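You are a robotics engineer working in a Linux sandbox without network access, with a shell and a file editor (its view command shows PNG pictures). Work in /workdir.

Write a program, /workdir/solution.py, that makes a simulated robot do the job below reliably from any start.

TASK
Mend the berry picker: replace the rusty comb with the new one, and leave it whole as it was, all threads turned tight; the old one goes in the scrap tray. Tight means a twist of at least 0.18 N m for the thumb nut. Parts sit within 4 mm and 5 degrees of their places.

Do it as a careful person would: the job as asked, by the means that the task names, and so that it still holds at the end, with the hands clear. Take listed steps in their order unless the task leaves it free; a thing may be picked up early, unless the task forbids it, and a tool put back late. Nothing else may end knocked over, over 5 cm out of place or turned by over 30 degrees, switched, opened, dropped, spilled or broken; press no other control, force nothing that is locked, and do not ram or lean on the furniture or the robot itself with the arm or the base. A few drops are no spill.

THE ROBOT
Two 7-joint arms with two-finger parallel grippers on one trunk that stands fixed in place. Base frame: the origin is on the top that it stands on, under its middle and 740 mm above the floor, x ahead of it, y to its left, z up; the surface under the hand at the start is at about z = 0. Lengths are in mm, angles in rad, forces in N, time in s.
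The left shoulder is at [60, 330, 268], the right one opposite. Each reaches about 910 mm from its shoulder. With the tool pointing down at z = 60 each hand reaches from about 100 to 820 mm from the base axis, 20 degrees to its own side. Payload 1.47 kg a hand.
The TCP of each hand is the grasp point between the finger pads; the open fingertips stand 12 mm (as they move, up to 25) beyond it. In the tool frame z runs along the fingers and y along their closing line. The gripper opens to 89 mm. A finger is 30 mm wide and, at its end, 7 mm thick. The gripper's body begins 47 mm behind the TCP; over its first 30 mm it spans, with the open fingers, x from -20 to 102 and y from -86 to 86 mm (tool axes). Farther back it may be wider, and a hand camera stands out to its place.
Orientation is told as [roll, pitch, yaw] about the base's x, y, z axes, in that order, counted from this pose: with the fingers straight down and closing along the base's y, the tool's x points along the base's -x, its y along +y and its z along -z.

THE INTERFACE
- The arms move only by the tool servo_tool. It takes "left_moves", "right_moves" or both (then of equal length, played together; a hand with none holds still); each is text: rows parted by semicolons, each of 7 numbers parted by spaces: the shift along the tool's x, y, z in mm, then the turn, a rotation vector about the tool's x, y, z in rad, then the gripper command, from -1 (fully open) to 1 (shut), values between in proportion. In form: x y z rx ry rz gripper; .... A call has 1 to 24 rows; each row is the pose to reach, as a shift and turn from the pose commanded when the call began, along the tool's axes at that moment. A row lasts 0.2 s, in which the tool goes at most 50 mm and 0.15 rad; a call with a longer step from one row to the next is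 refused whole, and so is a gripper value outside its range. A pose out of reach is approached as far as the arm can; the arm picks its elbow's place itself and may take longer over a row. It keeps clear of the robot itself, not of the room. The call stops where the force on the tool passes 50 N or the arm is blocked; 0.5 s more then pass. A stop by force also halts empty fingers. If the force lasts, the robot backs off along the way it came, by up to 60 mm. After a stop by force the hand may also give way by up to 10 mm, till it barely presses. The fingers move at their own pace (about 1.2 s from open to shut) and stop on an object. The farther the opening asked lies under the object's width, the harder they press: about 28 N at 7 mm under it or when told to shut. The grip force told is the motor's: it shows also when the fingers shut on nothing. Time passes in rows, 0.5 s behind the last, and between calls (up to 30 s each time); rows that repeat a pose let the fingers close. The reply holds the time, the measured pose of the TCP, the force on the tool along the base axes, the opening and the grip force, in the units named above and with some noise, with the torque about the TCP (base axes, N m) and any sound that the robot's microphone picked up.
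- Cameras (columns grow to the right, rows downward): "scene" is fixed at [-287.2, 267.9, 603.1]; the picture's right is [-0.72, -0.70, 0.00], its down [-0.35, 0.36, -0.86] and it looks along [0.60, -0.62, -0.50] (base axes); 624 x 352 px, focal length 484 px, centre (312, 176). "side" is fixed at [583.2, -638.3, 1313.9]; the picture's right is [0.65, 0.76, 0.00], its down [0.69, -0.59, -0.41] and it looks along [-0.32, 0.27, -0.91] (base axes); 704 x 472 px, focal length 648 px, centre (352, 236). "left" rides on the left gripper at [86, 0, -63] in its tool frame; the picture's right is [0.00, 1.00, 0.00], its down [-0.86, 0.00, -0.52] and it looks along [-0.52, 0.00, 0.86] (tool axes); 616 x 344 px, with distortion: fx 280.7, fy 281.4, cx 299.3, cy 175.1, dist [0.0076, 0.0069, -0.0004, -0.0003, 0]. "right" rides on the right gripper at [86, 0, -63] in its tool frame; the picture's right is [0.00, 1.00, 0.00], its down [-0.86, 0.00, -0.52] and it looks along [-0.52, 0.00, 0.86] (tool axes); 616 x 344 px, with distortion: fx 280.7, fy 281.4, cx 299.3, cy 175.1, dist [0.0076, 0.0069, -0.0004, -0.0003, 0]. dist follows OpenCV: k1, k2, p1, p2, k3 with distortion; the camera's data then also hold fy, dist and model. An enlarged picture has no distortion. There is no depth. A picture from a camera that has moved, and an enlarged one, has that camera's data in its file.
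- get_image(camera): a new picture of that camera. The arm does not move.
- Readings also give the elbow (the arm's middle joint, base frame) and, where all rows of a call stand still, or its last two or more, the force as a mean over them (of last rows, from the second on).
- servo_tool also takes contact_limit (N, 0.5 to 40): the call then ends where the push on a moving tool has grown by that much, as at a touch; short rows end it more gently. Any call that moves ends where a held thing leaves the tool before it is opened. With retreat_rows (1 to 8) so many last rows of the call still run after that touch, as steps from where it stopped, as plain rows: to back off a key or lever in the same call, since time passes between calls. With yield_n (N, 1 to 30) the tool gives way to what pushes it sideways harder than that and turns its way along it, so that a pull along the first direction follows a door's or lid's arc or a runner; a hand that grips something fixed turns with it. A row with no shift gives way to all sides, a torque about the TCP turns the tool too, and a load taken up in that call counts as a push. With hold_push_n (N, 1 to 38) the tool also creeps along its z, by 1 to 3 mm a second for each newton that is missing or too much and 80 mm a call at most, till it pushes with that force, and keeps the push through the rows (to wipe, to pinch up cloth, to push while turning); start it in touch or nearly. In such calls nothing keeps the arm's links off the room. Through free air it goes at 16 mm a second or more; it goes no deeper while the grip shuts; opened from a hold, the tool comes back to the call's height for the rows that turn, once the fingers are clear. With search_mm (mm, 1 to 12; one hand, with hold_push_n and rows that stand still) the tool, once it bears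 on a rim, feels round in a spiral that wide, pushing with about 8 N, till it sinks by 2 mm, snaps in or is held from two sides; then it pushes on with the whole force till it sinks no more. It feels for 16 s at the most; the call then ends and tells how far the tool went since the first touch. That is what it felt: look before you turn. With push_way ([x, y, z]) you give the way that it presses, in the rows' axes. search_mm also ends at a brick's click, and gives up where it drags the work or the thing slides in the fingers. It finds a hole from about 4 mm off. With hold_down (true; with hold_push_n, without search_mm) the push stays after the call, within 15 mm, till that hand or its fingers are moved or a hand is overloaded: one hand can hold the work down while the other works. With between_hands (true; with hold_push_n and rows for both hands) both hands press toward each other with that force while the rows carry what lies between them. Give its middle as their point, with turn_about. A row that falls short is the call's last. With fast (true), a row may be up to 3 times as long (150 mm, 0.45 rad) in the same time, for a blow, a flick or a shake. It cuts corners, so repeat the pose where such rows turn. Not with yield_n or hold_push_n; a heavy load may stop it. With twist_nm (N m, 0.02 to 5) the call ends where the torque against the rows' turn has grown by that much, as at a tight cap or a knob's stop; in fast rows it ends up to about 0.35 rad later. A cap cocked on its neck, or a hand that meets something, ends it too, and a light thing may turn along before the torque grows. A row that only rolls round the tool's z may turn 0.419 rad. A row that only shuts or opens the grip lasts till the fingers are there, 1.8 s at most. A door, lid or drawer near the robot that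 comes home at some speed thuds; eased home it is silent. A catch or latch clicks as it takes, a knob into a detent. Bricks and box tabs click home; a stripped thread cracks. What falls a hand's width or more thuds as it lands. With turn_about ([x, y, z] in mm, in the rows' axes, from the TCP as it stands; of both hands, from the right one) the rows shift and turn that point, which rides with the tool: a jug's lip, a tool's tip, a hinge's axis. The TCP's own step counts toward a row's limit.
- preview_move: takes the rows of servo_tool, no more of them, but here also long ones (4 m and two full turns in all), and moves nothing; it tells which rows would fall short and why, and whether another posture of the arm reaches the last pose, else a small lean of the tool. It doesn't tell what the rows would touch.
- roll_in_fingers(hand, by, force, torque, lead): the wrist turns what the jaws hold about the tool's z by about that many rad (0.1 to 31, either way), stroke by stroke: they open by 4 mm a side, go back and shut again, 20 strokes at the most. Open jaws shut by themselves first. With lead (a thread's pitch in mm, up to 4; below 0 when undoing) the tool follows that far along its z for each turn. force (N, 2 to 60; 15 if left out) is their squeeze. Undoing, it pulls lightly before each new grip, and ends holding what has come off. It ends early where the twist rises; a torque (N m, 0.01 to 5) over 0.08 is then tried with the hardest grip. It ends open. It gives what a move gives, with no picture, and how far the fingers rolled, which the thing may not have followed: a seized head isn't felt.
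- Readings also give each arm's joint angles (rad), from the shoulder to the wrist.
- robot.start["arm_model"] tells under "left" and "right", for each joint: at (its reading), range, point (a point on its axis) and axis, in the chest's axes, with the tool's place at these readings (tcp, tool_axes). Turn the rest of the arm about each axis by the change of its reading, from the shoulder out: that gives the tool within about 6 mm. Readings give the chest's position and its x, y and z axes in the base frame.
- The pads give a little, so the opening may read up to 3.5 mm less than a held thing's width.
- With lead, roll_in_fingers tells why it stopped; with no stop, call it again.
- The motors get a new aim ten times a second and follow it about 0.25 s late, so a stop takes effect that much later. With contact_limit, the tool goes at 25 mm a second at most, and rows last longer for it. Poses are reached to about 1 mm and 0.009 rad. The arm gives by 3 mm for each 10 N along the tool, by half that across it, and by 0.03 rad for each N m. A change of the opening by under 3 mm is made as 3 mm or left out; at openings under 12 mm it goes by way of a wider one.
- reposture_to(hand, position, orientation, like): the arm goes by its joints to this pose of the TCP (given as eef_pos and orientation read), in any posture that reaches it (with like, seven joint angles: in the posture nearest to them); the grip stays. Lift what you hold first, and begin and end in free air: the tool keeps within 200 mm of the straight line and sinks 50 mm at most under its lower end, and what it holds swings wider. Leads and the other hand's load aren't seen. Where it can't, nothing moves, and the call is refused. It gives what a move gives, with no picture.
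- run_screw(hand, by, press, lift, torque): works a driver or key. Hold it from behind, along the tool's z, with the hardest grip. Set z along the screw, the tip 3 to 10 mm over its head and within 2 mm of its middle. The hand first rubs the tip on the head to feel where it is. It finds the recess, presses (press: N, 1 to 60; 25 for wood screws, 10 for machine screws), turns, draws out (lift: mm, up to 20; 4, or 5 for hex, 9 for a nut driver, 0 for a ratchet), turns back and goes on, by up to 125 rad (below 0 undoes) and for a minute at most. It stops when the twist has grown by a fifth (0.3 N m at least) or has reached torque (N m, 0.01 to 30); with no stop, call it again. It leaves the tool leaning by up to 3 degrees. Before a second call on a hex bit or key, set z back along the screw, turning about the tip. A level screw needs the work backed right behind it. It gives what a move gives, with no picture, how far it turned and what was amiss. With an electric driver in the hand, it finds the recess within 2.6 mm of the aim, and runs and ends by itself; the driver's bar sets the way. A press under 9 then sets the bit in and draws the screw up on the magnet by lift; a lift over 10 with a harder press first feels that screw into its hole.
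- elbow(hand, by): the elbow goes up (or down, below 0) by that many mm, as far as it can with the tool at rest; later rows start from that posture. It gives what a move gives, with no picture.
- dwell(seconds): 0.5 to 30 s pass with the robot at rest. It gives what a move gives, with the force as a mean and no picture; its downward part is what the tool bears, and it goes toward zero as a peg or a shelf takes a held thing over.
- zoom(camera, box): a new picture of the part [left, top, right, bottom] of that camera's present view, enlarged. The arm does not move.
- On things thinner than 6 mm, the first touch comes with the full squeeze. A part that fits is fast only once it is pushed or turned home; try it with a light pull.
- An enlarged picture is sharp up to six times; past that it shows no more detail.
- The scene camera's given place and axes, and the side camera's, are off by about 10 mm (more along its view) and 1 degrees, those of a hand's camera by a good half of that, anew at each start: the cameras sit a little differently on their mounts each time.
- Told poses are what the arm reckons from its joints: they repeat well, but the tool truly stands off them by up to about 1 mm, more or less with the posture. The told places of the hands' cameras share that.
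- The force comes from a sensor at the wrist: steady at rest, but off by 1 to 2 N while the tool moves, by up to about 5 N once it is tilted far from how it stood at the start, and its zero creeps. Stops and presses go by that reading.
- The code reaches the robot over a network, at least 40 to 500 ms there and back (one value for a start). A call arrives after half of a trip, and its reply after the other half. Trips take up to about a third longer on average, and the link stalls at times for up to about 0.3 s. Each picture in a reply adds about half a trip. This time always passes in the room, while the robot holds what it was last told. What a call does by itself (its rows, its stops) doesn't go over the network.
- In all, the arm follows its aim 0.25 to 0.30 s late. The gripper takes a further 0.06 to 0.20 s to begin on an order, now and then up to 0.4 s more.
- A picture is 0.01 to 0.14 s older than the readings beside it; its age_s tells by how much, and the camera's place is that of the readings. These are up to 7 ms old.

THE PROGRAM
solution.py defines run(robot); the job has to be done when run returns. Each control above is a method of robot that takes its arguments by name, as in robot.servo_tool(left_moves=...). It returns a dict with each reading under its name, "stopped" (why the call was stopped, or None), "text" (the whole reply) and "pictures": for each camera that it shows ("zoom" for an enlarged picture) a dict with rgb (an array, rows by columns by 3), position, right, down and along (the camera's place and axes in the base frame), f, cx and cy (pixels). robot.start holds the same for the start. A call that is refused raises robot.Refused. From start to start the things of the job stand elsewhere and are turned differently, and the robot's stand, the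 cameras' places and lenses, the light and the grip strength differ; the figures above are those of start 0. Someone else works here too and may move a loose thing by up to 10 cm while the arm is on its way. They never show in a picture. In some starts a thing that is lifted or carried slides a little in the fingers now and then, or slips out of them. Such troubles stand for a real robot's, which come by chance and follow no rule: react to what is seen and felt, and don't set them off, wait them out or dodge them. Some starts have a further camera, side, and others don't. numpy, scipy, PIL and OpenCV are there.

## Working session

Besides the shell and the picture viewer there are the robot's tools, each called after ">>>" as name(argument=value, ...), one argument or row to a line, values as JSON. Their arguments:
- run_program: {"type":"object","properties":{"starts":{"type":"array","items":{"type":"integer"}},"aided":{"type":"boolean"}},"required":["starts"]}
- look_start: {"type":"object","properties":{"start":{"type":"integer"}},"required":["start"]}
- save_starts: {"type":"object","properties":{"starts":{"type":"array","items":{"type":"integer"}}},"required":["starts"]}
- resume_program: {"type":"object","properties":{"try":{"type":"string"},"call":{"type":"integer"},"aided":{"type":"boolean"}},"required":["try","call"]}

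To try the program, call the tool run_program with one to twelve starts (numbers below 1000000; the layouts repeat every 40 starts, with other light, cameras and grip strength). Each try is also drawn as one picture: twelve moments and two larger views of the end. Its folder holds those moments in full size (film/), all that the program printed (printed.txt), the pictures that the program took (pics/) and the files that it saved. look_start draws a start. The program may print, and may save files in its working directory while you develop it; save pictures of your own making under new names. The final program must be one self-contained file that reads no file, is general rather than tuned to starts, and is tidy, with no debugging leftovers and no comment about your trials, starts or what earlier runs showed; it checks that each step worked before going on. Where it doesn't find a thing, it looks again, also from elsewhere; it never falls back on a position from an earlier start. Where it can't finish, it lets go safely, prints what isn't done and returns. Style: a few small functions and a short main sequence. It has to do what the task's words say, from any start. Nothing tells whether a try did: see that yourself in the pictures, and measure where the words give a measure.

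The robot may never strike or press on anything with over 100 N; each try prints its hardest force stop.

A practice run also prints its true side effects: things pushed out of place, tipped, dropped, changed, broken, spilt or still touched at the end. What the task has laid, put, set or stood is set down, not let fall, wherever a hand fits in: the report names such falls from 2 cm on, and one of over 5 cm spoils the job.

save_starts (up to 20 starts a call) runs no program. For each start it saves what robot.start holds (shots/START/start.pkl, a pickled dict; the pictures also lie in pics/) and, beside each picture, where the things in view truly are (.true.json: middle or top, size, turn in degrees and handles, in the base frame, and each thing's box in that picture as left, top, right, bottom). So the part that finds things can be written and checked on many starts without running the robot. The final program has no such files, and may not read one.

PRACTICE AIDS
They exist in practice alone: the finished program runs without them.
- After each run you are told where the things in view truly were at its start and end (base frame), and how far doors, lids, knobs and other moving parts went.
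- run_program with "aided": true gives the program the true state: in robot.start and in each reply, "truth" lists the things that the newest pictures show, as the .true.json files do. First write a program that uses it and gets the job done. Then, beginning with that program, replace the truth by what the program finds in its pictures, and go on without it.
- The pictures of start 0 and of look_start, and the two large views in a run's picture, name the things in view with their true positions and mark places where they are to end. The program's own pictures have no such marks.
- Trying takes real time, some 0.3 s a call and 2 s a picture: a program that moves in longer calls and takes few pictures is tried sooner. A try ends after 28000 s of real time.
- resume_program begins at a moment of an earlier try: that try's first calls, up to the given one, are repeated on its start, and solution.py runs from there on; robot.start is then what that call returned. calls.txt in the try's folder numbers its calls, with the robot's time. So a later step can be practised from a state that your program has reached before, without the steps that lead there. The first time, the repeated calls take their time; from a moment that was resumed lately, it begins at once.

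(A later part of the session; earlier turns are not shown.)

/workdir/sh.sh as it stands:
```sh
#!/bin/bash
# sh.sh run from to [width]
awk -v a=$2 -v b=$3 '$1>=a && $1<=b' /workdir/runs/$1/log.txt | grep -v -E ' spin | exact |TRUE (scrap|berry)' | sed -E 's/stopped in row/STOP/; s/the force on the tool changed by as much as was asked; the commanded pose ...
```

```bash
cd /workdir; ./sh.sh 030_start52 328 372 170 | grep -v -E ' stop .*STOP|TRUE (new|thumb|rusty|picker so)' | head -40; ./sh.sh 030_start52 372 470 150 | grep -E 'lookout handle \[\(0.[89]|preview' | head -8
```

```text
 328 637.2 lookout handle [(0.95 [309.0 255.0 3.14] 0.0) (0.95 [309.0 255.0 3.14] 25.0) (0.92 [309.0 255.0 3.14] 50.0) (0.89 [309.0 252.0 3.14] 75.0)]
 329 637.2 way handle 0.0 0
 333 653.0 feel 72 False [278.9 256.5 175.9] [-0.005 -0.002 3.136] F[-1.6 -0.5 -0.2] w0.0 g21.9 
 343 665.0 feel 162.9 True [278.5 255.5 163.0] [0.007 -0.002 -3.138] F[-1.3 -0.4 -0.3] w36.7 g0.1 
 344 666.6 TRUE picker handle (260.0 252.0 113.0) 90.0 9
 344 666.6 grasp handle [278.7 255.0 162.5] [0.009 -0.002 -3.14] F[-0.9 -1.3 -0.6] w22.9 g28.0 
 345 667.5 TRUE picker handle (260.0 252.0 143.0) 90.0 9
 349 669.6 holes handle 0.60 [[0.51 0.24] [0.74 0.2]] [[3.62 -6.88] [0.12 -4.25]] 89.43
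 349 669.6 in hand handle [[2.22 5.79 3.54] [-1.37 5.68 3.54]] [278.4 255.0 192.2] [0.007 0.0 -3.138] F[-1.2 -0.2 -1.4] w22.9 g28.0 
 350 670.8 TRUE picker handle (260.0 252.0 146.0) 90.0 9
 351 672.6 TRUE picker handle (216.0 0.0 34.0) -118.0 136
 352 673.7 TRUE picker handle (214.0 -2.0 32.0) -121.0 133
 352 673.7 TROUBLE the right hand did not get to [ 430. -251. 195.] [270.4 143.9 195.3] [0.0 0.002 -2.531] F[-1.4 -0.5 -0.6] w0.0 g22.7 
 357 679.1 on studs handle [(0.61 [-48.2 -212.4 -2.48]) (0.6 [-72.2 -182.4 -2.09])]
 358 679.1 way handle 0.0 0
 360 686.4 feel 190.0 True [273.3 139.8 190.0] [0.002 0.0 -2.564] F[-1.5 0.0 -0.5] w41.9 g0.0 
 363 687.5 holes handle 0.35 [[0.38 0.29] [0.16 0.16]] None None
 368 693.0 lookout handle [(0.74 [216.0 -24.0 0.39] 0.0) (0.71 [246.0 -33.0 2.62] 0.0) (0.7 [180.0 0.0 1.7] 0.0) (0.67 [243.0 0.0 0.39] 68)]
 372 700.9 lookout handle [(0.78 [216.0 -21.0 0.26] 0.0) (0.71 [246.0 -30.0 2.62] 0.0) (0.69 [240.0 -18.0 0.39] 68) (0.68 [33.0 411.0 3.8] 0.0)]
 376 708.6 lookout handle [(0.8 [210.0 -9.0 0.39] 0.0) (0.77 [234.0 -3.0 3.01] 0.0) (0.72 [237.0 -36.0 0.39] 68) (0.71 [225.0 15.0 4.19] 0.0)]
 389 732.6 lookout handle [(0.83 [231.0 3.0 3.01] 0.0) (0.79 [210.0 -3.0 0.39] 0.0) (0.75 [234.0 15.0 6.15] 0.0) (0.74 [255.0 -48.0 3.01] 68)]
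 416 783.3 lookout handle [(0.84 [243.0 -9.0 2.88] 0.0) (0.81 [216.0 -15.0 0.26] 0.0) (0.75 [255.0 -33.0 2.88] 68) (0.75 [243.0 -9.0 6.02] 0.0)]
 424 793.5 preview [245. -7. 72.] 0.26 8 right hand would fall short: row 8 (row 8: the arm would meet the robot's body; short by 113.0 mm and 0.035 r
 425 793.5 preview [245. -7. 72.] 0.51 8 right hand would fall short: row 6 7 (row 6: the arm would meet the robot's body; short by 0.0 mm and 0.367 r
 426 793.5 preview [245. -7. 72.] 0.01 8 right hand would fall short: row 7 8 (row 7: the arm would meet the robot's body; short by 0.0 mm and 0.279 r
 427 793.5 preview [245. -7. 72.] 0.76 9 right hand would fall short: row 7 (row 7: the arm would meet the robot's body; short by 0.0 mm and 0.105 rad
 428 793.5 preview [245. -7. 72.] -0.24 7 right hand would fall short: row 6 7 (row 6: the arm would meet the robot's body; short by 1.0 mm and 0.541 
```

```bash
cd /workdir; echo == 55; ./sh.sh 030_start55 392 520 150 | grep -E 'TROUBLE|DROP|on studs|grasp|search|TRUE (new|picker hood)|in hand' | awk '/TRUE/{l=$0; next} {if(l)print l; l=""; print}' | head -40; echo == 59; ./sh.sh 030_start59 461 520 150 | grep -v -E ' stop .*STOP|TRUE (new|rusty)' | head -30; grep -m3 -A3 'TRUE picker sole (21[0-9].0, -1[12]' runs/030_start59/log.txt | cut -c1-150 | head -5
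```

```text
== 55
 392 767.8 TRUE new comb (130.0 -100.0 16.0) -90.0 6
 392 767.8 DROP new comb [ 171. -101. 106.] from studs [0. 0.]
 394 770.7 TROUBLE the left hand did not get to [ 170. -102. 135.] [170.5 -103.0 135.0] [0.0 0.004 -1.569] F[-0.5 0.3 -0.2] w0.0 g22.6 
 400 783.4 on studs new comb [(0.96 [3.1 2.34 0.0]) (0.65 [267.1 -339.66 3.54]) (0.59 [-68.9 44.34 2.75]) (0.58 [-77.9 -24.66 3.41])]
 426 814.7 TRUE picker hood (189.0 91.0 39.0) -75.0 0
 426 814.7 grasp hood [185.5 90.6 88.8] [-0.001 0.002 0.26] F[-0.7 0.6 0.7] w14.1 g27.6 
 428 817.6 TRUE picker hood (187.0 91.0 155.0) -75.0 3
 431 818.8 in hand hood [[-0.12 -0.22 1.75] [-0.16 -0.23 1.75]] [185.7 91.2 208.9] [-0.003 0.002 0.26] F[-0.6 0.1 -1.9] w14.1 g28.3 
 433 822.7 TRUE picker hood (215.0 -100.0 156.0) -90.0 3
 436 823.9 in hand hood [[-0.25 0.0 -0.0] [-0.5 -0.12 -0.0]] [213.1 -100.3 210.7] [0.002 0.004 0.0] F[-0.4 0.3 -1.8] w14.1 g27.8 
 449 842.9 TRUE picker hood (215.0 -99.0 155.0) -90.0 3
 453 845.3 in hand hood [[-0.12 -0.01 0.25] [0.01 -0.13 0.25]] [212.6 -99.6 209.5] [0.002 0.002 0.002] F[-0.6 0.3 -1.7] w14.1 g28.0 
 455 849.4 TRUE picker hood (191.0 93.0 157.0) -75.0 3
 458 850.6 in hand hood [[0.13 -0.48 -0.0] [-0.03 -0.39 -0.0]] [189.5 92.8 211.6] [0.003 -0.002 0.256] F[-0.5 0.4 -1.8] w14.1 g28.2 
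 463 863.6 TRUE picker hood (191.0 92.0 39.0) -75.0 0
 464 865.1 TROUBLE the hood did not go onto the studs [189.4 93.4 189.4] [-0.002 -0.002 0.259] F[-0.5 0.5 -0.5] w23.7 g0.1 
 469 870.5 on studs hood [(0.96 [62.92 198.96 3.41]) (0.96 [-21.08 177.96 0.27]) (0.95 [32.92 144.96 1.84]) (0.94 [11.92 231.96 4.98])]
 511 929.7 TRUE picker hood (150.0 128.0 39.0) -76.0 0
 511 929.7 grasp hood [146.5 127.3 89.0] [-0.005 -0.003 0.239] F[-0.4 -0.3 0.1] w14.1 g28.1 
 512 931.4 TRUE picker hood (151.0 128.0 159.0) -76.0 0
 516 933.8 in hand hood [[-0.67 0.1 0.0] [-0.67 0.1 0.0]] [147.1 127.5 208.9] [-0.005 -0.002 0.237] F[-0.3 0.2 -1.8] w14.1 g27.7 
 517 937.3 TRUE picker hood (180.0 -13.0 65.0) -72.0 20
 517 937.3 DROP hood [164. -76. 120.] from studs [-7. 24.]
 519 940.2 TROUBLE the left hand did not get to [ 212. -100. 209.] [211.8 -100.5 209.3] [-0.002 0.0 -0.007] F[-0.4 0.2 -0.3] w0.0 g22.6 
== 59
 461 947.8 TRUE thumb nut (220.0 -71.0 83.0) 27.0 0
 461 947.8 SOUND ['heard: thud']
 461 947.8 DROP thumb nut [213. -79. 162.] from studs [41. 21.]
 463 951.1 TROUBLE the left hand did not get to [ 172. -146. 190.] [173.9 -146.4 189.3] [0.0 -0.009 1.592] F[-0.3 -0.3 -0.1] w0.0 g20.3 
 468 958.9 on studs thumb nut [(0.96 [67.72 233.24 -0.01]) (0.92 [40.72 74.24 -0.01]) (0.9 [-76.28 -138.76 -0.01]) (0.88 [361.72 -24.76 -0.01])]
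 472 964.3 holes studs 0.48 [[0.5 0.27] [0.46 0.24]] [[-0.38 -0.25] [-0.25 0.0]] 92.25
 473 964.3 way thumb nut 1.26 0
 475 969.0 feel 190.0 True [173.7 -147.0 189.8] [0.0 -0.002 1.27] F[-0.1 -0.5 -0.2] w47.9 g0.2 
 477 970.4 holes thumb nut 0.35 [[0.31 0.26]] None None
 482 979.1 lookout thumb nut [(0.99 [186.0 -57.0 0.0] 0.0) (0.98 [300.0 165.0 0.0] 0.0) (0.94 [219.0 -69.0 0.0] 68) (0.93 [315.0 117.0 0.0] 68)]
 483 979.1 way thumb nut 4.4 0
 485 985.3 feel 190.0 True [185.9 -56.1 189.8] [-0.002 0.002 -1.883] F[-0.1 -0.7 -0.8] w47.9 g0.1 
 487 986.6 holes thumb nut 0.35 [[0.26 0.22]] None None
 489 988.3 way thumb nut 2.51 0
 491 993.9 feel 190.0 True [299.6 164.9 190.4] [0.0 0.005 2.511] F[0.2 -0.4 -0.2] w47.9 g0.0 
 493 995.2 holes thumb nut 0.80 [[0.8 0.27]] [[0.25 -0.38]] 0.0
 495 1002.4 feel 78.0 True [300.1 164.7 78.1] [0.002 -0.009 2.513] F[0.4 -0.4 -0.1] w47.9 g0.1 
 497 1003.8 holes thumb nut 0.82 [[0.82 0.19]] [[0.12 -0.5]] 0.0
 497 1003.8 rise thumb nut 0.0 -1.0
 502 1012.7 feel 28.0 True [300.4 164.0 27.9] [-0.002 0.003 2.513] F[0.3 -0.8 0.1] w42.7 g0.0 
 503 1014.6 grasp thumb nut [300.4 164.0 27.9] [-0.002 0.003 2.513] F[0.0 -0.7 0.2] w28.3 g27.3 
 504 1016.7 TRUE thumb nut (299.0 165.0 171.0) 42.0 0
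 507 1019.4 holes thumb nut 0.82 [[0.82 0.31]] [[-0.38 0.12]] 0.0
 507 1019.4 in hand thumb nut [[-0.38 0.12 -0.0]] [300.3 164.2 189.9] [-0.002 0.003 2.513] F[-0.1 -0.5 -0.5] w28.3 g27.9 
 508 1023.7 TRUE thumb nut (172.0 -147.0 171.0) -11.0 0
 509 1025.0 TRUE thumb nut (172.0 -146.0 171.0) -11.0 0
 511 1026.4 holes thumb nut 0.77 [[0.77 0.29]] [[0.88 1.12]] 0.0
 511 1026.4 in hand thumb nut [[-1.11 -0.89 -0.0]] [172.4 -147.3 190.1] [0.0 0.002 1.588] F[0.2 -0.7 -0.2] w28.3 g28.0 
 512 1028.3 TRUE thumb nut (172.0 -147.0 115.0) -11.0 0
 513 1029.3 TRUE thumb nut (172.0 -147.0 109.0) -11.0 0
1603 2120.1      TRUE picker sole (215.0, -114.0, 54.0) -89.0 5
1603 2120.1   DROP thumb nut [ 171. -146.  136.] from studs [  1. -46.]
1605 2123.3   TROUBLE the left hand did not get to a height of 190 [172.4, -145.4, 190.0] [0.007, -0.003, 1.885] F[0.2, -0.5, -0.7] T[0.07, -0.01, 0.0
1610 2131.7   on studs thumb nut [(0.96, [42.84, -21.63, -0.01]), (0.95, [9.84, -105.63, -0.01]), (0.91, [-77.16, -210.63, -0.01]), (0.86, [222.84, -1
--
```

```bash
cd /workdir && wc -l src/* && cat build.sh && cat src/a_head.py && cat src/b_see.py
```

```text
  110 src/a_head.py
  145 src/b_see.py
  159 src/c_arm.py
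  616 src/d_job.py
   81 src/z_debug.py
 1111 total
#!/bin/bash
# ./build.sh dev|final
cd /workdir
if [ "$1" = final ]; then cat src/a_head.py src/b_see.py src/c_arm.py src/d_job.py | grep -v '#D$' > solution.py
else cat src/a_head.py src/b_see.py src/c_arm.py src/d_job.py src/z_debug.py $2 > solution.py; fi
python3 -m py_compile solution.py && wc -l solution.py
"""Mends the berry picker: takes it apart, scraps the rusty comb and builds it up with the new one.

Lengths are in mm, angles in rad, forces in N. A part's pose is (x, y, yaw): the point midway
between its holes, and the way from there to its back, that is, away from the tines.
"""
import itertools
from dataclasses import dataclass, replace

import cv2
import numpy as np
from scipy import ndimage
from scipy.optimize import least_squares
from scipy.spatial.transform import Rotation

TURN = 2 * np.pi
DOWN = Rotation.from_matrix(np.diag([-1.0, 1.0, -1.0]))  # the tool at roll = pitch = yaw = 0
SPAN = 92.0           # from stud to stud
CLEAR = 190.0         # height of the TCP at which the fingers pass over everything on the table
LANE = 270.0          # the x along which the hand crosses the table, short of what stands at its far side
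STROKE = TURN / 5     # what a nut is turned by in one grip: two of its ten flats
LEAD = 1.0            # the studs' thread
THREAD = 6.0          # how far a nut runs on it
NOD = 0.09            # the tilt, tines down, at which the sole's back edge passes over the frame
LEAN = 0.06           # the tilt to one side at which one corner of the sole dips into it
TRIES = 8
CELL = 3.0            # grid of the table maps
GRID = np.stack(np.meshgrid(np.arange(-30, 660, CELL), np.arange(-720, 720, CELL), indexing="ij"), -1)


class Trouble(Exception):
    """A step did not work out."""


@dataclass(eq=False)
class Part:
    """What a part looks like and how it is held."""
    name: str
    top: float             # height of its holes' rims over its underside
    rims: tuple = ()       # circles seen at a hole: radius, depth (of a sunk one only the far half shows)
    patches: tuple = ()    # colour, height(s), from x, to x, from |y|, to |y|
    holes: tuple = (-SPAN / 2, SPAN / 2)
    seat: float = 0.0      # height of its underside on the picker
    aside: float = 0.0     # how far beside the picker's middle it sits
    grip: tuple = (0, 0)   # the TCP when holding it: behind the holes, over its underside
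    width: float = 0.0     # between the jaws
    turns: tuple = (0.0,)  # the yaws of the tool, counted from the part's, at which it can be held
    hollow: float = 0.0    # how far over its underside the studs first meet it
    travel: float = 120.0  # height of its underside while it is carried
    middle: float = 0.0    # how far behind the holes its middle lies
    radius: float = 0.0    # what it takes up round its middle
    room: float = 105.0    # the free table that it and the hand need there
    likeness: float = 0.8  # the least match of its patches that is worth a closer look
    spot: np.ndarray = None  # the pose on the table that is kept free for it
    pose: np.ndarray = None
    level: float = 0.0     # the present height of its underside
    mounted: bool = True
    missed: tuple = ()     # the ways to hold it that met with something

    def rim_points(self, pose=None):
        x, y, yaw = self.pose if pose is None else pose
        return np.array([[*([x, y] + d * heading(yaw + TURN / 4)), self.level + self.top] for d in self.holes])


NEW_COMB = Part("new comb", top=14, rims=((4.05, 0),), seat=12, grip=(0, 31), width=32, middle=-42, radius=88,
                turns=(TURN / 4, -TURN / 4), mounted=False,
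                patches=(("steel", 14, -13, 13, 0, 58), ("not wires", 14, -13, 13, 0, 58), ("wires", 4, -90, -20, 0, 48),
                         ("not steel", 7, 21, 33, 0, 58), ("not steel", 7, -15, 15, 66, 78)))
OLD_COMB = replace(NEW_COMB, name="rusty comb", mounted=True,
                   patches=(("rust", 14, -13, 13, 0, 58), ("rust", 14, -13, 13, 30, 58), ("brown", 4, -90, -20, 0, 48),
                            ("not rust", 7, 21, 33, 0, 58), ("not rust", 7, -15, 15, 66, 78)))
NUT = Part("thumb nut", top=17, rims=((3.3, 0),), holes=(0.0,), seat=84, level=84, grip=(0, 28), width=28,
           turns=tuple(np.arange(10) * TURN / 10), travel=162, radius=28,
           patches=(("dark", 17, -10, 10, 0, 10), ("not dark", 8, -30, 30, 22, 30),
                    ("not dark", 8, 22, 30, 0, 22), ("not dark", 8, -30, -22, 0, 22)))
NUTS = tuple(replace(NUT, aside=aside) for aside in (-SPAN / 2, SPAN / 2))
HANDLE = Part("handle", top=10, rims=((4.0, 0),), seat=74, grip=(30, 72), width=22, middle=47, radius=88, room=92,
              patches=(("wood", 10, -10, 10, 20, 60), ("wood", 64, -8, 100, 0, 9),
                       ("not wood", 5, -30, -20, 20, 60), ("not wood", 5, 20, 30, 35, 60)))
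HOOD = Part("hood", top=62, rims=((4.3, 0), (4.2, 2)), seat=12, grip=(42, 89), width=14, hollow=60, middle=45, radius=95, room=100,
            patches=(("red", (0, 62), -13, 102, 0, 61), ("not red", (0, 62), -16, 105, 67, 79),
                     ("not red", (0, 62), -31, -19, 0, 64), ("not red", (0, 62), 108, 120, 0, 64)))
PICKER = Part("picker", top=101, rims=NUT.rims, grip=(25, 146), width=22, turns=(TURN / 2,), travel=24, middle=45,
              patches=(("dark", 101, -9, 9, 37, 55), ("red", 74, 25, 100, 30, 60), ("wood", 138, -8, 100, 0, 9)))
STUDS = Part("studs", top=97, rims=((2.0, 0), (3.0, 1)))
TRAY = Part("scrap tray", top=4, holes=(), likeness=0.85,
            patches=(("dark", 12, -76, 76, 64, 76), ("dark", 12, 68, 80, 0, 72), ("dark", 12, -80, -68, 0, 72),
                     ("not table", 12, -70, 70, 0, 66), ("not dark", 12, -85, 85, 90, 102),
                     ("not dark", 12, 95, 107, 0, 80), ("not dark", 12, -107, -95, 0, 80)))


def heading(yaw):
    return np.array([np.cos(yaw), np.sin(yaw)])


def shifted(pose, back, aside=0.0):
    return pose + np.r_[back * heading(pose[2]) + aside * heading(pose[2] + TURN / 4), 0]


def wrap(angle):
    return (angle + np.pi) % TURN - np.pi


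def attitude(yaw, pitch=0.0, roll=0.0):
    return Rotation.from_euler("xyz", [roll, pitch, yaw]) * DOWN


def pose_between(holes, yaw):
    """The pose of a part with these holes; a single hole leaves the yaw as it is."""
    across = holes[-1] - holes[0]
    return np.array([*holes.mean(0)[:2], np.arctan2(-across[0], across[1]) if len(holes) > 1 else yaw])


# ---------------------------------------------------------------- seeing

class View:
    """A hand camera's picture. The fix (shift, turn) corrects the camera's told place."""

    def __init__(self, picture, fix):
        told = np.column_stack([picture[key] for key in ("right", "down", "along")])
        self.picture = picture
        self.axes = told @ Rotation.from_rotvec(fix[3:]).as_matrix()
        self.eye = picture["position"] + told @ fix[:3]
        self.focal = picture["f"]
        self.centre = np.array([picture["cx"], picture["cy"]]) - 0.5

    def pixels(self, points):
        local = (points - self.eye) @ self.axes
        return local[..., :2] / np.maximum(local[..., 2:], 1.0) * self.focal + self.centre

    def plan(self, image, grid, z, border=cv2.BORDER_CONSTANT):
        """The image as it lies on a grid of points (x, y) at height z."""
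        where = self.pixels(np.dstack([grid, np.full(grid.shape[:2], z)])).astype(np.float32)
        return cv2.remap(image.astype(np.float32), where, None, cv2.INTER_LINEAR, borderMode=border)


def colours(view):
    """How far each pixel has each of the job's colours, judged against the green of the table."""
    r, g, b = np.log(cv2.GaussianBlur(view.picture["rgb"].astype(np.float32), (0, 0), 0.8) + 10).transpose(2, 0, 1)
    green = g - (r + b) / 2
    table = green > min(0.07, np.percentile(green, 95))
    green, warm, light = (value - np.median(value[table]) for value in (green, r - b, g))

    def band(value, low, high, soft):
        return np.clip(np.minimum(value - low, high - value) / soft + 0.5, 0, 1)

    maps = {"table": band(green, -0.05, 0.1, 0.03) * band(warm, -0.2, 0.15, 0.05),
            "steel": band(green, -0.3, -0.07, 0.03) * band(warm, -0.3, 0.25, 0.1) * band(light, -0.3, 9, 0.2),
            "dark": band(green, -0.3, -0.07, 0.03) * band(warm, -0.3, 0.2, 0.1) * band(light, -9, 0.25, 0.2),
            "wood": band(green, -0.2, -0.03, 0.03) * band(warm, 0.17, 0.5, 0.1) * band(light, -0.1, 9, 0.2),
            "rust": band(green, -0.33, -0.16, 0.04) * band(warm, 0.5, 9, 0.1),
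            "brown": band(green, -0.3, -0.05, 0.04) * band(warm, 0.1, 9, 0.1) * band(light, -9, 0.1, 0.2),
            "red": band(green, -9, -0.33, 0.08)}
    size = 2 * round(4 * view.focal / view.eye[2]) + 1  # a little more than from tine to tine
    grey, small = np.log(view.picture["rgb"].mean(2, dtype=np.float32) + 10), (size, size)
    ripple = ndimage.grey_closing(grey, small) - ndimage.grey_opening(grey, small)
    maps["wires"] = band(ndimage.grey_opening(ripple, (2 * size + 1,) * 2), 0.2, 9, 0.15)
    return {**maps, **{"not " + name: 1 - value for name, value in maps.items()}}


def likely_poses(view, part):
    """The poses, best first, at which the picture has the part's colour patches."""
    maps, boxes = colours(view), []
    for colour, heights, x0, x1, y0, y1 in part.patches:
        plans = [view.plan(maps[colour], GRID, part.level + z) for z in np.atleast_1d(heights)]
        plan = np.max(plans, 0) if colour.startswith("not") else np.min(plans, 0)
        boxes += [(plan, x0, x1, y0, y1), (plan, x0, x1, -y1, -y0)] if y0 else [(plan, x0, x1, -y1, y1)]
    yaws = np.arange(1 if len(part.holes) == 1 else 48) * TURN / 48
    dx, dy = np.mgrid[-50:51, -50:51] * CELL
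    score = np.ones((len(yaws), *GRID.shape[:2]), np.float32)
    for layer, yaw in zip(score, yaws):
        x, y = dx * np.cos(yaw) + dy * np.sin(yaw), dy * np.cos(yaw) - dx * np.sin(yaw)
        for plan, x0, x1, y0, y1 in boxes:
            patch = ((x >= x0) & (x <= x1) & (y >= y0) & (y <= y1)).astype(np.float32)
            layer *= np.maximum(cv2.filter2D(plan, -1, patch / patch.sum(), borderType=cv2.BORDER_CONSTANT), 0)
    score = ndimage.gaussian_filter(score, (0.5, 1, 1), mode="wrap") ** (1 / len(boxes))
    peaks = np.argwhere((score == ndimage.maximum_filter(score, (9, 13, 13), mode="wrap")) & (score > 0.55))
    return sorted(((score[k, i, j], np.array([*GRID[i, j], yaws[k]])) for k, i, j in peaks), key=lambda p: -p[0])


def best_pose(views, part):
    """The pose at which the views show the part best, or None."""
    found = [match for view in views for match in likely_poses(view, part)[:1] if match[0] > part.likeness]
    return max(found, key=lambda match: match[0])[1] if found else None


def rim_centres(view, point, rims, window, step=0.125):
    """The best (score, centre) of a hole's rims near a point, at the height of that point."""
    span = np.arange(-window - 6, window + 6, step)
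    grid = np.stack(np.meshgrid(span, span, indexing="ij"), -1) + point[:2]
    plan = cv2.GaussianBlur(view.plan(view.picture["rgb"], grid, point[2], cv2.BORDER_REPLICATE), (0, 0), 1.5)
    slope = cv2.Sobel(plan, cv2.CV_32F, 0, 1) + 1j * cv2.Sobel(plan, cv2.CV_32F, 1, 0)
    edges = (slope ** 2).sum(2)  # doubled angles: a rim counts whether it is light or dark inside
    strength = np.sqrt(abs(edges)) + 1e-3
    edges /= strength * (cv2.dilate(strength, np.ones((7, 7))) + 2 * np.median(strength))
    slant = complex(*(point - view.eye)[:2]) / (view.eye[2] - point[2])
    dx, dy = np.mgrid[-48:49, -48:49] * step
    kernel = np.zeros(dx.shape, complex)
    for radius, depth in rims:
        spoke = dx + 1j * dy + depth * slant
        shown = (spoke * slant.conjugate()).real >= 0 if depth else 1
        kernel += shown * np.exp(2j * np.angle(spoke) - 0.5 * ((abs(spoke) - radius) / step) ** 2)
    kernel /= abs(kernel).sum()
    score = cv2.filter2D(edges.real, -1, kernel.real) + cv2.filter2D(edges.imag, -1, kernel.imag)
    peaks = np.argwhere(score == ndimage.maximum_filter(score, 9))
    best = sorted(peaks, key=lambda p: -score[tuple(p)])[:6]
    return [(score[i, j], np.array([*grid[i, j], point[2]])) for i, j in best]


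def holes_in(views, part, expected, window, least=0.35):
    """The part's holes, each from its own view and at the height expected, or None."""
    found = [rim_centres(view, point, part.rims, window) for view, point in zip(views, expected)]
    best, holes = least, None
    for choice in itertools.product(*found):
        scores, centres = map(np.array, zip(*choice))
        score = np.prod(np.maximum(scores, 0)) ** (1 / len(scores))
        if len(centres) == 2:
            score -= max(0, abs(np.linalg.norm(centres[1] - centres[0]) - SPAN) - 2) / 60
        if score > best:
            best, holes = score, centres
    log('  holes', part.name, '%.2f' % best, [[round(float(s), 2) for s, _ in f[:2]] for f in found], None if holes is None else (holes - expected)[:, :2].round(2).tolist(), None if holes is None else round(np.linalg.norm(holes[0] - holes[-1]), 2))  #D
    return holes


def raised(eye, holes, rise):
    """Where holes seen from the eye lie if they are that much higher than was thought."""
    return holes + (eye - holes) * rise / (eye[2] - holes[:, 2:])


def rise_of(sightings):
    """How much higher holes must lie for their sightings (eye, holes) to agree with each other and the span."""
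    def misfit(rise):
        seen = np.array([raised(eye, holes, rise) for eye, holes in sightings])
        spans = np.linalg.norm(np.diff(seen, axis=1), axis=2)
        return (np.diff(seen, axis=0) ** 2).sum() + ((spans - SPAN) ** 2).sum() + 1e-6 * rise ** 2

    return min(np.arange(-100, 101) / 4, key=misfit)


def camera_fix(sightings, guess):
    """The fix that makes all sightings (picture, pixel) of a pair of holes agree, and that pair."""
    def errors(x):
        fix, pair = x[:6], x[6:].reshape(2, 3)
        misses = []
        for sighting in sightings:
            for (picture, pixel), point in zip(sighting, pair):
                view = View(picture, fix)
                misses += list((view.pixels(point) - pixel) * np.linalg.norm(point - view.eye) / view.focal)
        return np.r_[np.array(misses) / 0.15, (np.linalg.norm(pair[1] - pair[0]) - SPAN) / 0.2,
                     (pair - guess)[:, 2] / 0.5, fix[:3] / 6, fix[3:] / 0.012]

    x = np.r_[np.zeros(6), guess.ravel()]
    for loss in ("linear", "soft_l1", "cauchy"):
        x = least_squares(errors, x, x_scale="jac", loss=loss, f_scale=2).x
    log('  fix', len(sightings), x[:3].round(2), (x[3:6] * 1000).round(1), 'worst', (np.sort(abs(errors(x)[:4 * len(sightings)]))[-3:] * .15).round(2), x[6:].round(2))  #D
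    return x[:6], x[6:].reshape(2, 3)
```

```bash
cd /workdir && cat src/c_arm.py
```

```text
# ---------------------------------------------------------------- moving

class Arm:
    """One arm with its hand and camera; pos and rot are the pose that it was last told."""

    def __init__(self, robot, hand):
        self.robot, self.hand, self.side = robot, hand, 1 if hand == "left" else -1
        self.shoulder = np.array(robot.start["arm_model"][hand]["point"][0][:2])
        self.reply, self.grip, self.fix, self.ready = robot.start, -1.0, np.zeros(6), False
        self.held, self.offset, self.turn = None, None, None  # a part, its place in the tool's axes, the tool's yaw from its own
        self.pos, self.rot = self.measured()
        self.first = (self.pos, self.rot, robot.start["pictures"][hand])

    def read(self, name):
        return np.array(self.reply[f"{self.hand}_{name}"], float)

    def measured(self):
        return self.read("eef_pos"), Rotation.from_euler("xyz", self.read("orientation")) * DOWN

    @property
    def yaw(self):
        return (self.rot * DOWN).as_euler("xyz")[2]

    def rest(self):
        self.reply = self.robot.dwell(seconds=0.5)

    def take_stock(self):
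        """Comes to rest and counts on from the measured pose."""
        self.rest()
        self.pos, self.rot = self.measured()

    def polar(self, pos, yaw):
        """Reach, bearing and height from the shoulder, and the wrist's turn, whose stop is at 0."""
        dx, dy = pos[:2] - self.shoulder
        return np.array([np.hypot(dx, dy), np.arctan2(dy, dx), pos[2], (yaw - np.arctan2(dy, dx)) % TURN])

    def path(self, pos, yaw, pitch=0.0, roll=0.0, step=45):
        """Poses that lead to the goal by way of the lane and round the arm's base, and keep the wrist off its stop."""
        start, goal = self.polar(self.pos, self.yaw), self.polar(np.array(pos), yaw)
        points = np.linspace(self.pos, pos, 100)
        ramps = np.max([end[0] - 2 * np.maximum(abs(points[:, 1] - end[1]) - 20, 0) for end in points[[0, -1]]], 0)
        points[:, 0] = np.minimum(points[:, 0], np.maximum(ramps, LANE))
        reach, bearing, z, _ = np.array([self.polar(point, 0) for point in points]).T
        xy = self.shoulder + (np.maximum(reach, min(230, start[0], goal[0])) * heading(bearing)).T
        turns = np.linspace([start[3], *(self.rot * DOWN).as_euler("xyz")[1::-1]], [goal[3], pitch, roll], 100)
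        track = np.c_[xy, z, bearing + turns[:, 0], turns[:, 1:]]
        rows = np.r_[0, np.cumsum(np.linalg.norm(np.diff(track, axis=0) / np.repeat([step, 0.14], 3), axis=1))]
        marks = np.linspace(0, rows[-1], int(rows[-1]) + 2)[1:]
        return [(row[:3], attitude(*row[3:])) for row in np.array([np.interp(marks, rows, column) for column in track.T]).T]

    def moves(self, poses, grips=None):
        back = self.rot.inv()
        rows = [[*back.apply(pos - self.pos), *(back * rot).as_rotvec(), grip]
                for (pos, rot), grip in zip(poses, grips or itertools.repeat(self.grip))]
        return {self.hand + "_moves": "; ".join(" ".join(f"{value:.4f}" for value in row) for row in rows)}

    def run(self, poses, grips=None, **options):
        """Goes through the poses; tells whether it got to the last one."""
        for i in range(0, len(poses), 24):
            self.reply = self.robot.servo_tool(**self.moves(poses[i:i + 24], grips), **options)
            self.pos, self.rot = poses[i:i + 24][-1]
            pos, rot = self.measured()
            if self.reply["stopped"] or np.linalg.norm(pos - self.pos) > 7 or (rot * self.rot.inv()).magnitude() > 0.05:
                log('  stop', self.hand, brief(self))  #D
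                self.take_stock()
                return False
        return True

    def go(self, pos, yaw, pitch=0.0, roll=0.0):
        if not self.run(self.path(pos, yaw, pitch, roll, 30 if self.held else 45)):
            raise Trouble(f"the {self.hand} hand did not get to {np.round(pos)}")

    def go_exactly(self, pos, *angles):
        for _ in range(3):
            self.go(pos, *angles)
            self.take_stock()
            log('  exact', (self.pos - pos).round(2), (self.rot * attitude(*angles).inv()).as_rotvec().round(3))  #D
            if np.linalg.norm((self.pos - pos)[:2]) < 0.45 and (self.rot * attitude(*angles).inv()).magnitude() < 0.007:
                return

    def line(self, pos, step):
        count = int(np.linalg.norm(pos - self.pos) / step) + 1
        return [(point, self.rot) for point in np.linspace(self.pos, pos, count + 1)[1:]]

    def to_height(self, z):
        if not self.run(self.line(np.r_[self.pos[:2], z], 30)):
            raise Trouble(f"the {self.hand} hand did not get to a height of {z:.0f}")

    def feel_to(self, z, step, force=3.0):
        """Moves up or down until something resists; tells whether the way was free."""
        free = abs(z - self.pos[2]) < 0.1 or self.run(self.line(np.r_[self.pos[:2], z], step), contact_limit=force)
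        log('  feel', round(z, 1), free, brief(self))  #D
        return free

    def jaws(self, opening):
        self.grip = max(-1.0, 1 - opening / 44.4)
        self.run([(self.pos, self.rot)] * 2)

    def holding(self):
        return self.held is not None and self.grip > 0 and abs(self.read("width") - self.held.width) < 3

    def load(self):
        """The pose and level of the held part."""
        x, y, level = self.pos + self.rot.apply(self.offset)
        return np.array([x, y, self.yaw - self.turn]), level

    def reaches(self, pos, yaw):
        """Whether the hand can get to this pose from above."""
        if not 0.25 < self.polar(pos, yaw)[3] < TURN - 0.25:
            return False
        poses = self.path([*pos[:2], CLEAR], yaw)[::-4][::-1] + [(pos, attitude(yaw))]
        text = self.robot.preview_move(**self.moves(poses))["text"]  #D
        if "fall short" in text: log('  preview', np.round(pos), round(yaw, 2), len(poses), text.replace('\n', ' | ')[:400])  #D
        return "fall short" not in text  #D
        return "fall short" not in self.robot.preview_move(**self.moves(poses))["text"]

    def swing(self, pos, yaw, joints):
        self.reply = self.robot.reposture_to(hand=self.hand, position=pos, orientation=[0, 0, yaw], like=joints)
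        self.pos, self.rot = self.measured()

    def park(self):
        """Swings out to the side, with the bulge of the shoulder turned away from the table."""
        self.to_height(420)
        self.run(self.line(np.array([350, 600 * self.side, 420]), 45))
        self.swing([315, 837 * self.side, 420], -1.07 * self.side, [1.55, -0.35, -2.6, 1.3, 0, 1.5, 1.0])
        self.ready = False

    def get_ready(self):
        """Takes a posture with the elbow up and the wrist in the middle of its range."""
        self.to_height(420)
        self.swing([350, 200 * self.side, 400], np.pi, [0.4, -0.5, 0, 2.0, 0, 1.5, 0.4])
        self.ready = True

    def look(self):
        self.take_stock()
        return View(self.robot.get_image(camera=self.hand)["pictures"][self.hand], self.fix)

    def look_out(self, x, y, z=380):
        """A wide view of the table, with the camera over this point if it can get there."""
        self.run(self.line(np.r_[self.pos[:2], max(self.pos[2], z - 80)], 30))
        self.grip = self.grip if self.held else -1.0
        self.run(self.path([x - 63, y, z], np.pi, 0.3))
        return self.look()

    def look_at(self, points, window):
        """An enlarged view of each point."""
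        self.take_stock()
        first_pos, first_rot, first_picture = self.first
        views = []
        for point in points:
            corners = point + (window + 6) * np.array([[1, 1, 0], [1, -1, 0], [-1, 1, 0], [-1, -1, 0]])
            pixels = View(first_picture, self.fix).pixels((first_rot * self.rot.inv()).apply(corners - self.pos) + first_pos)
            size = np.array(first_picture["rgb"].shape[1::-1])
            box = np.r_[np.clip(pixels.min(0), 0, size - 20), np.clip(pixels.max(0), 20, size)]
            views.append(View(self.robot.zoom(camera=self.hand, box=[int(v) for v in box])["pictures"]["zoom"], self.fix))
            keep(views[-1], point)  #D
        return views
```

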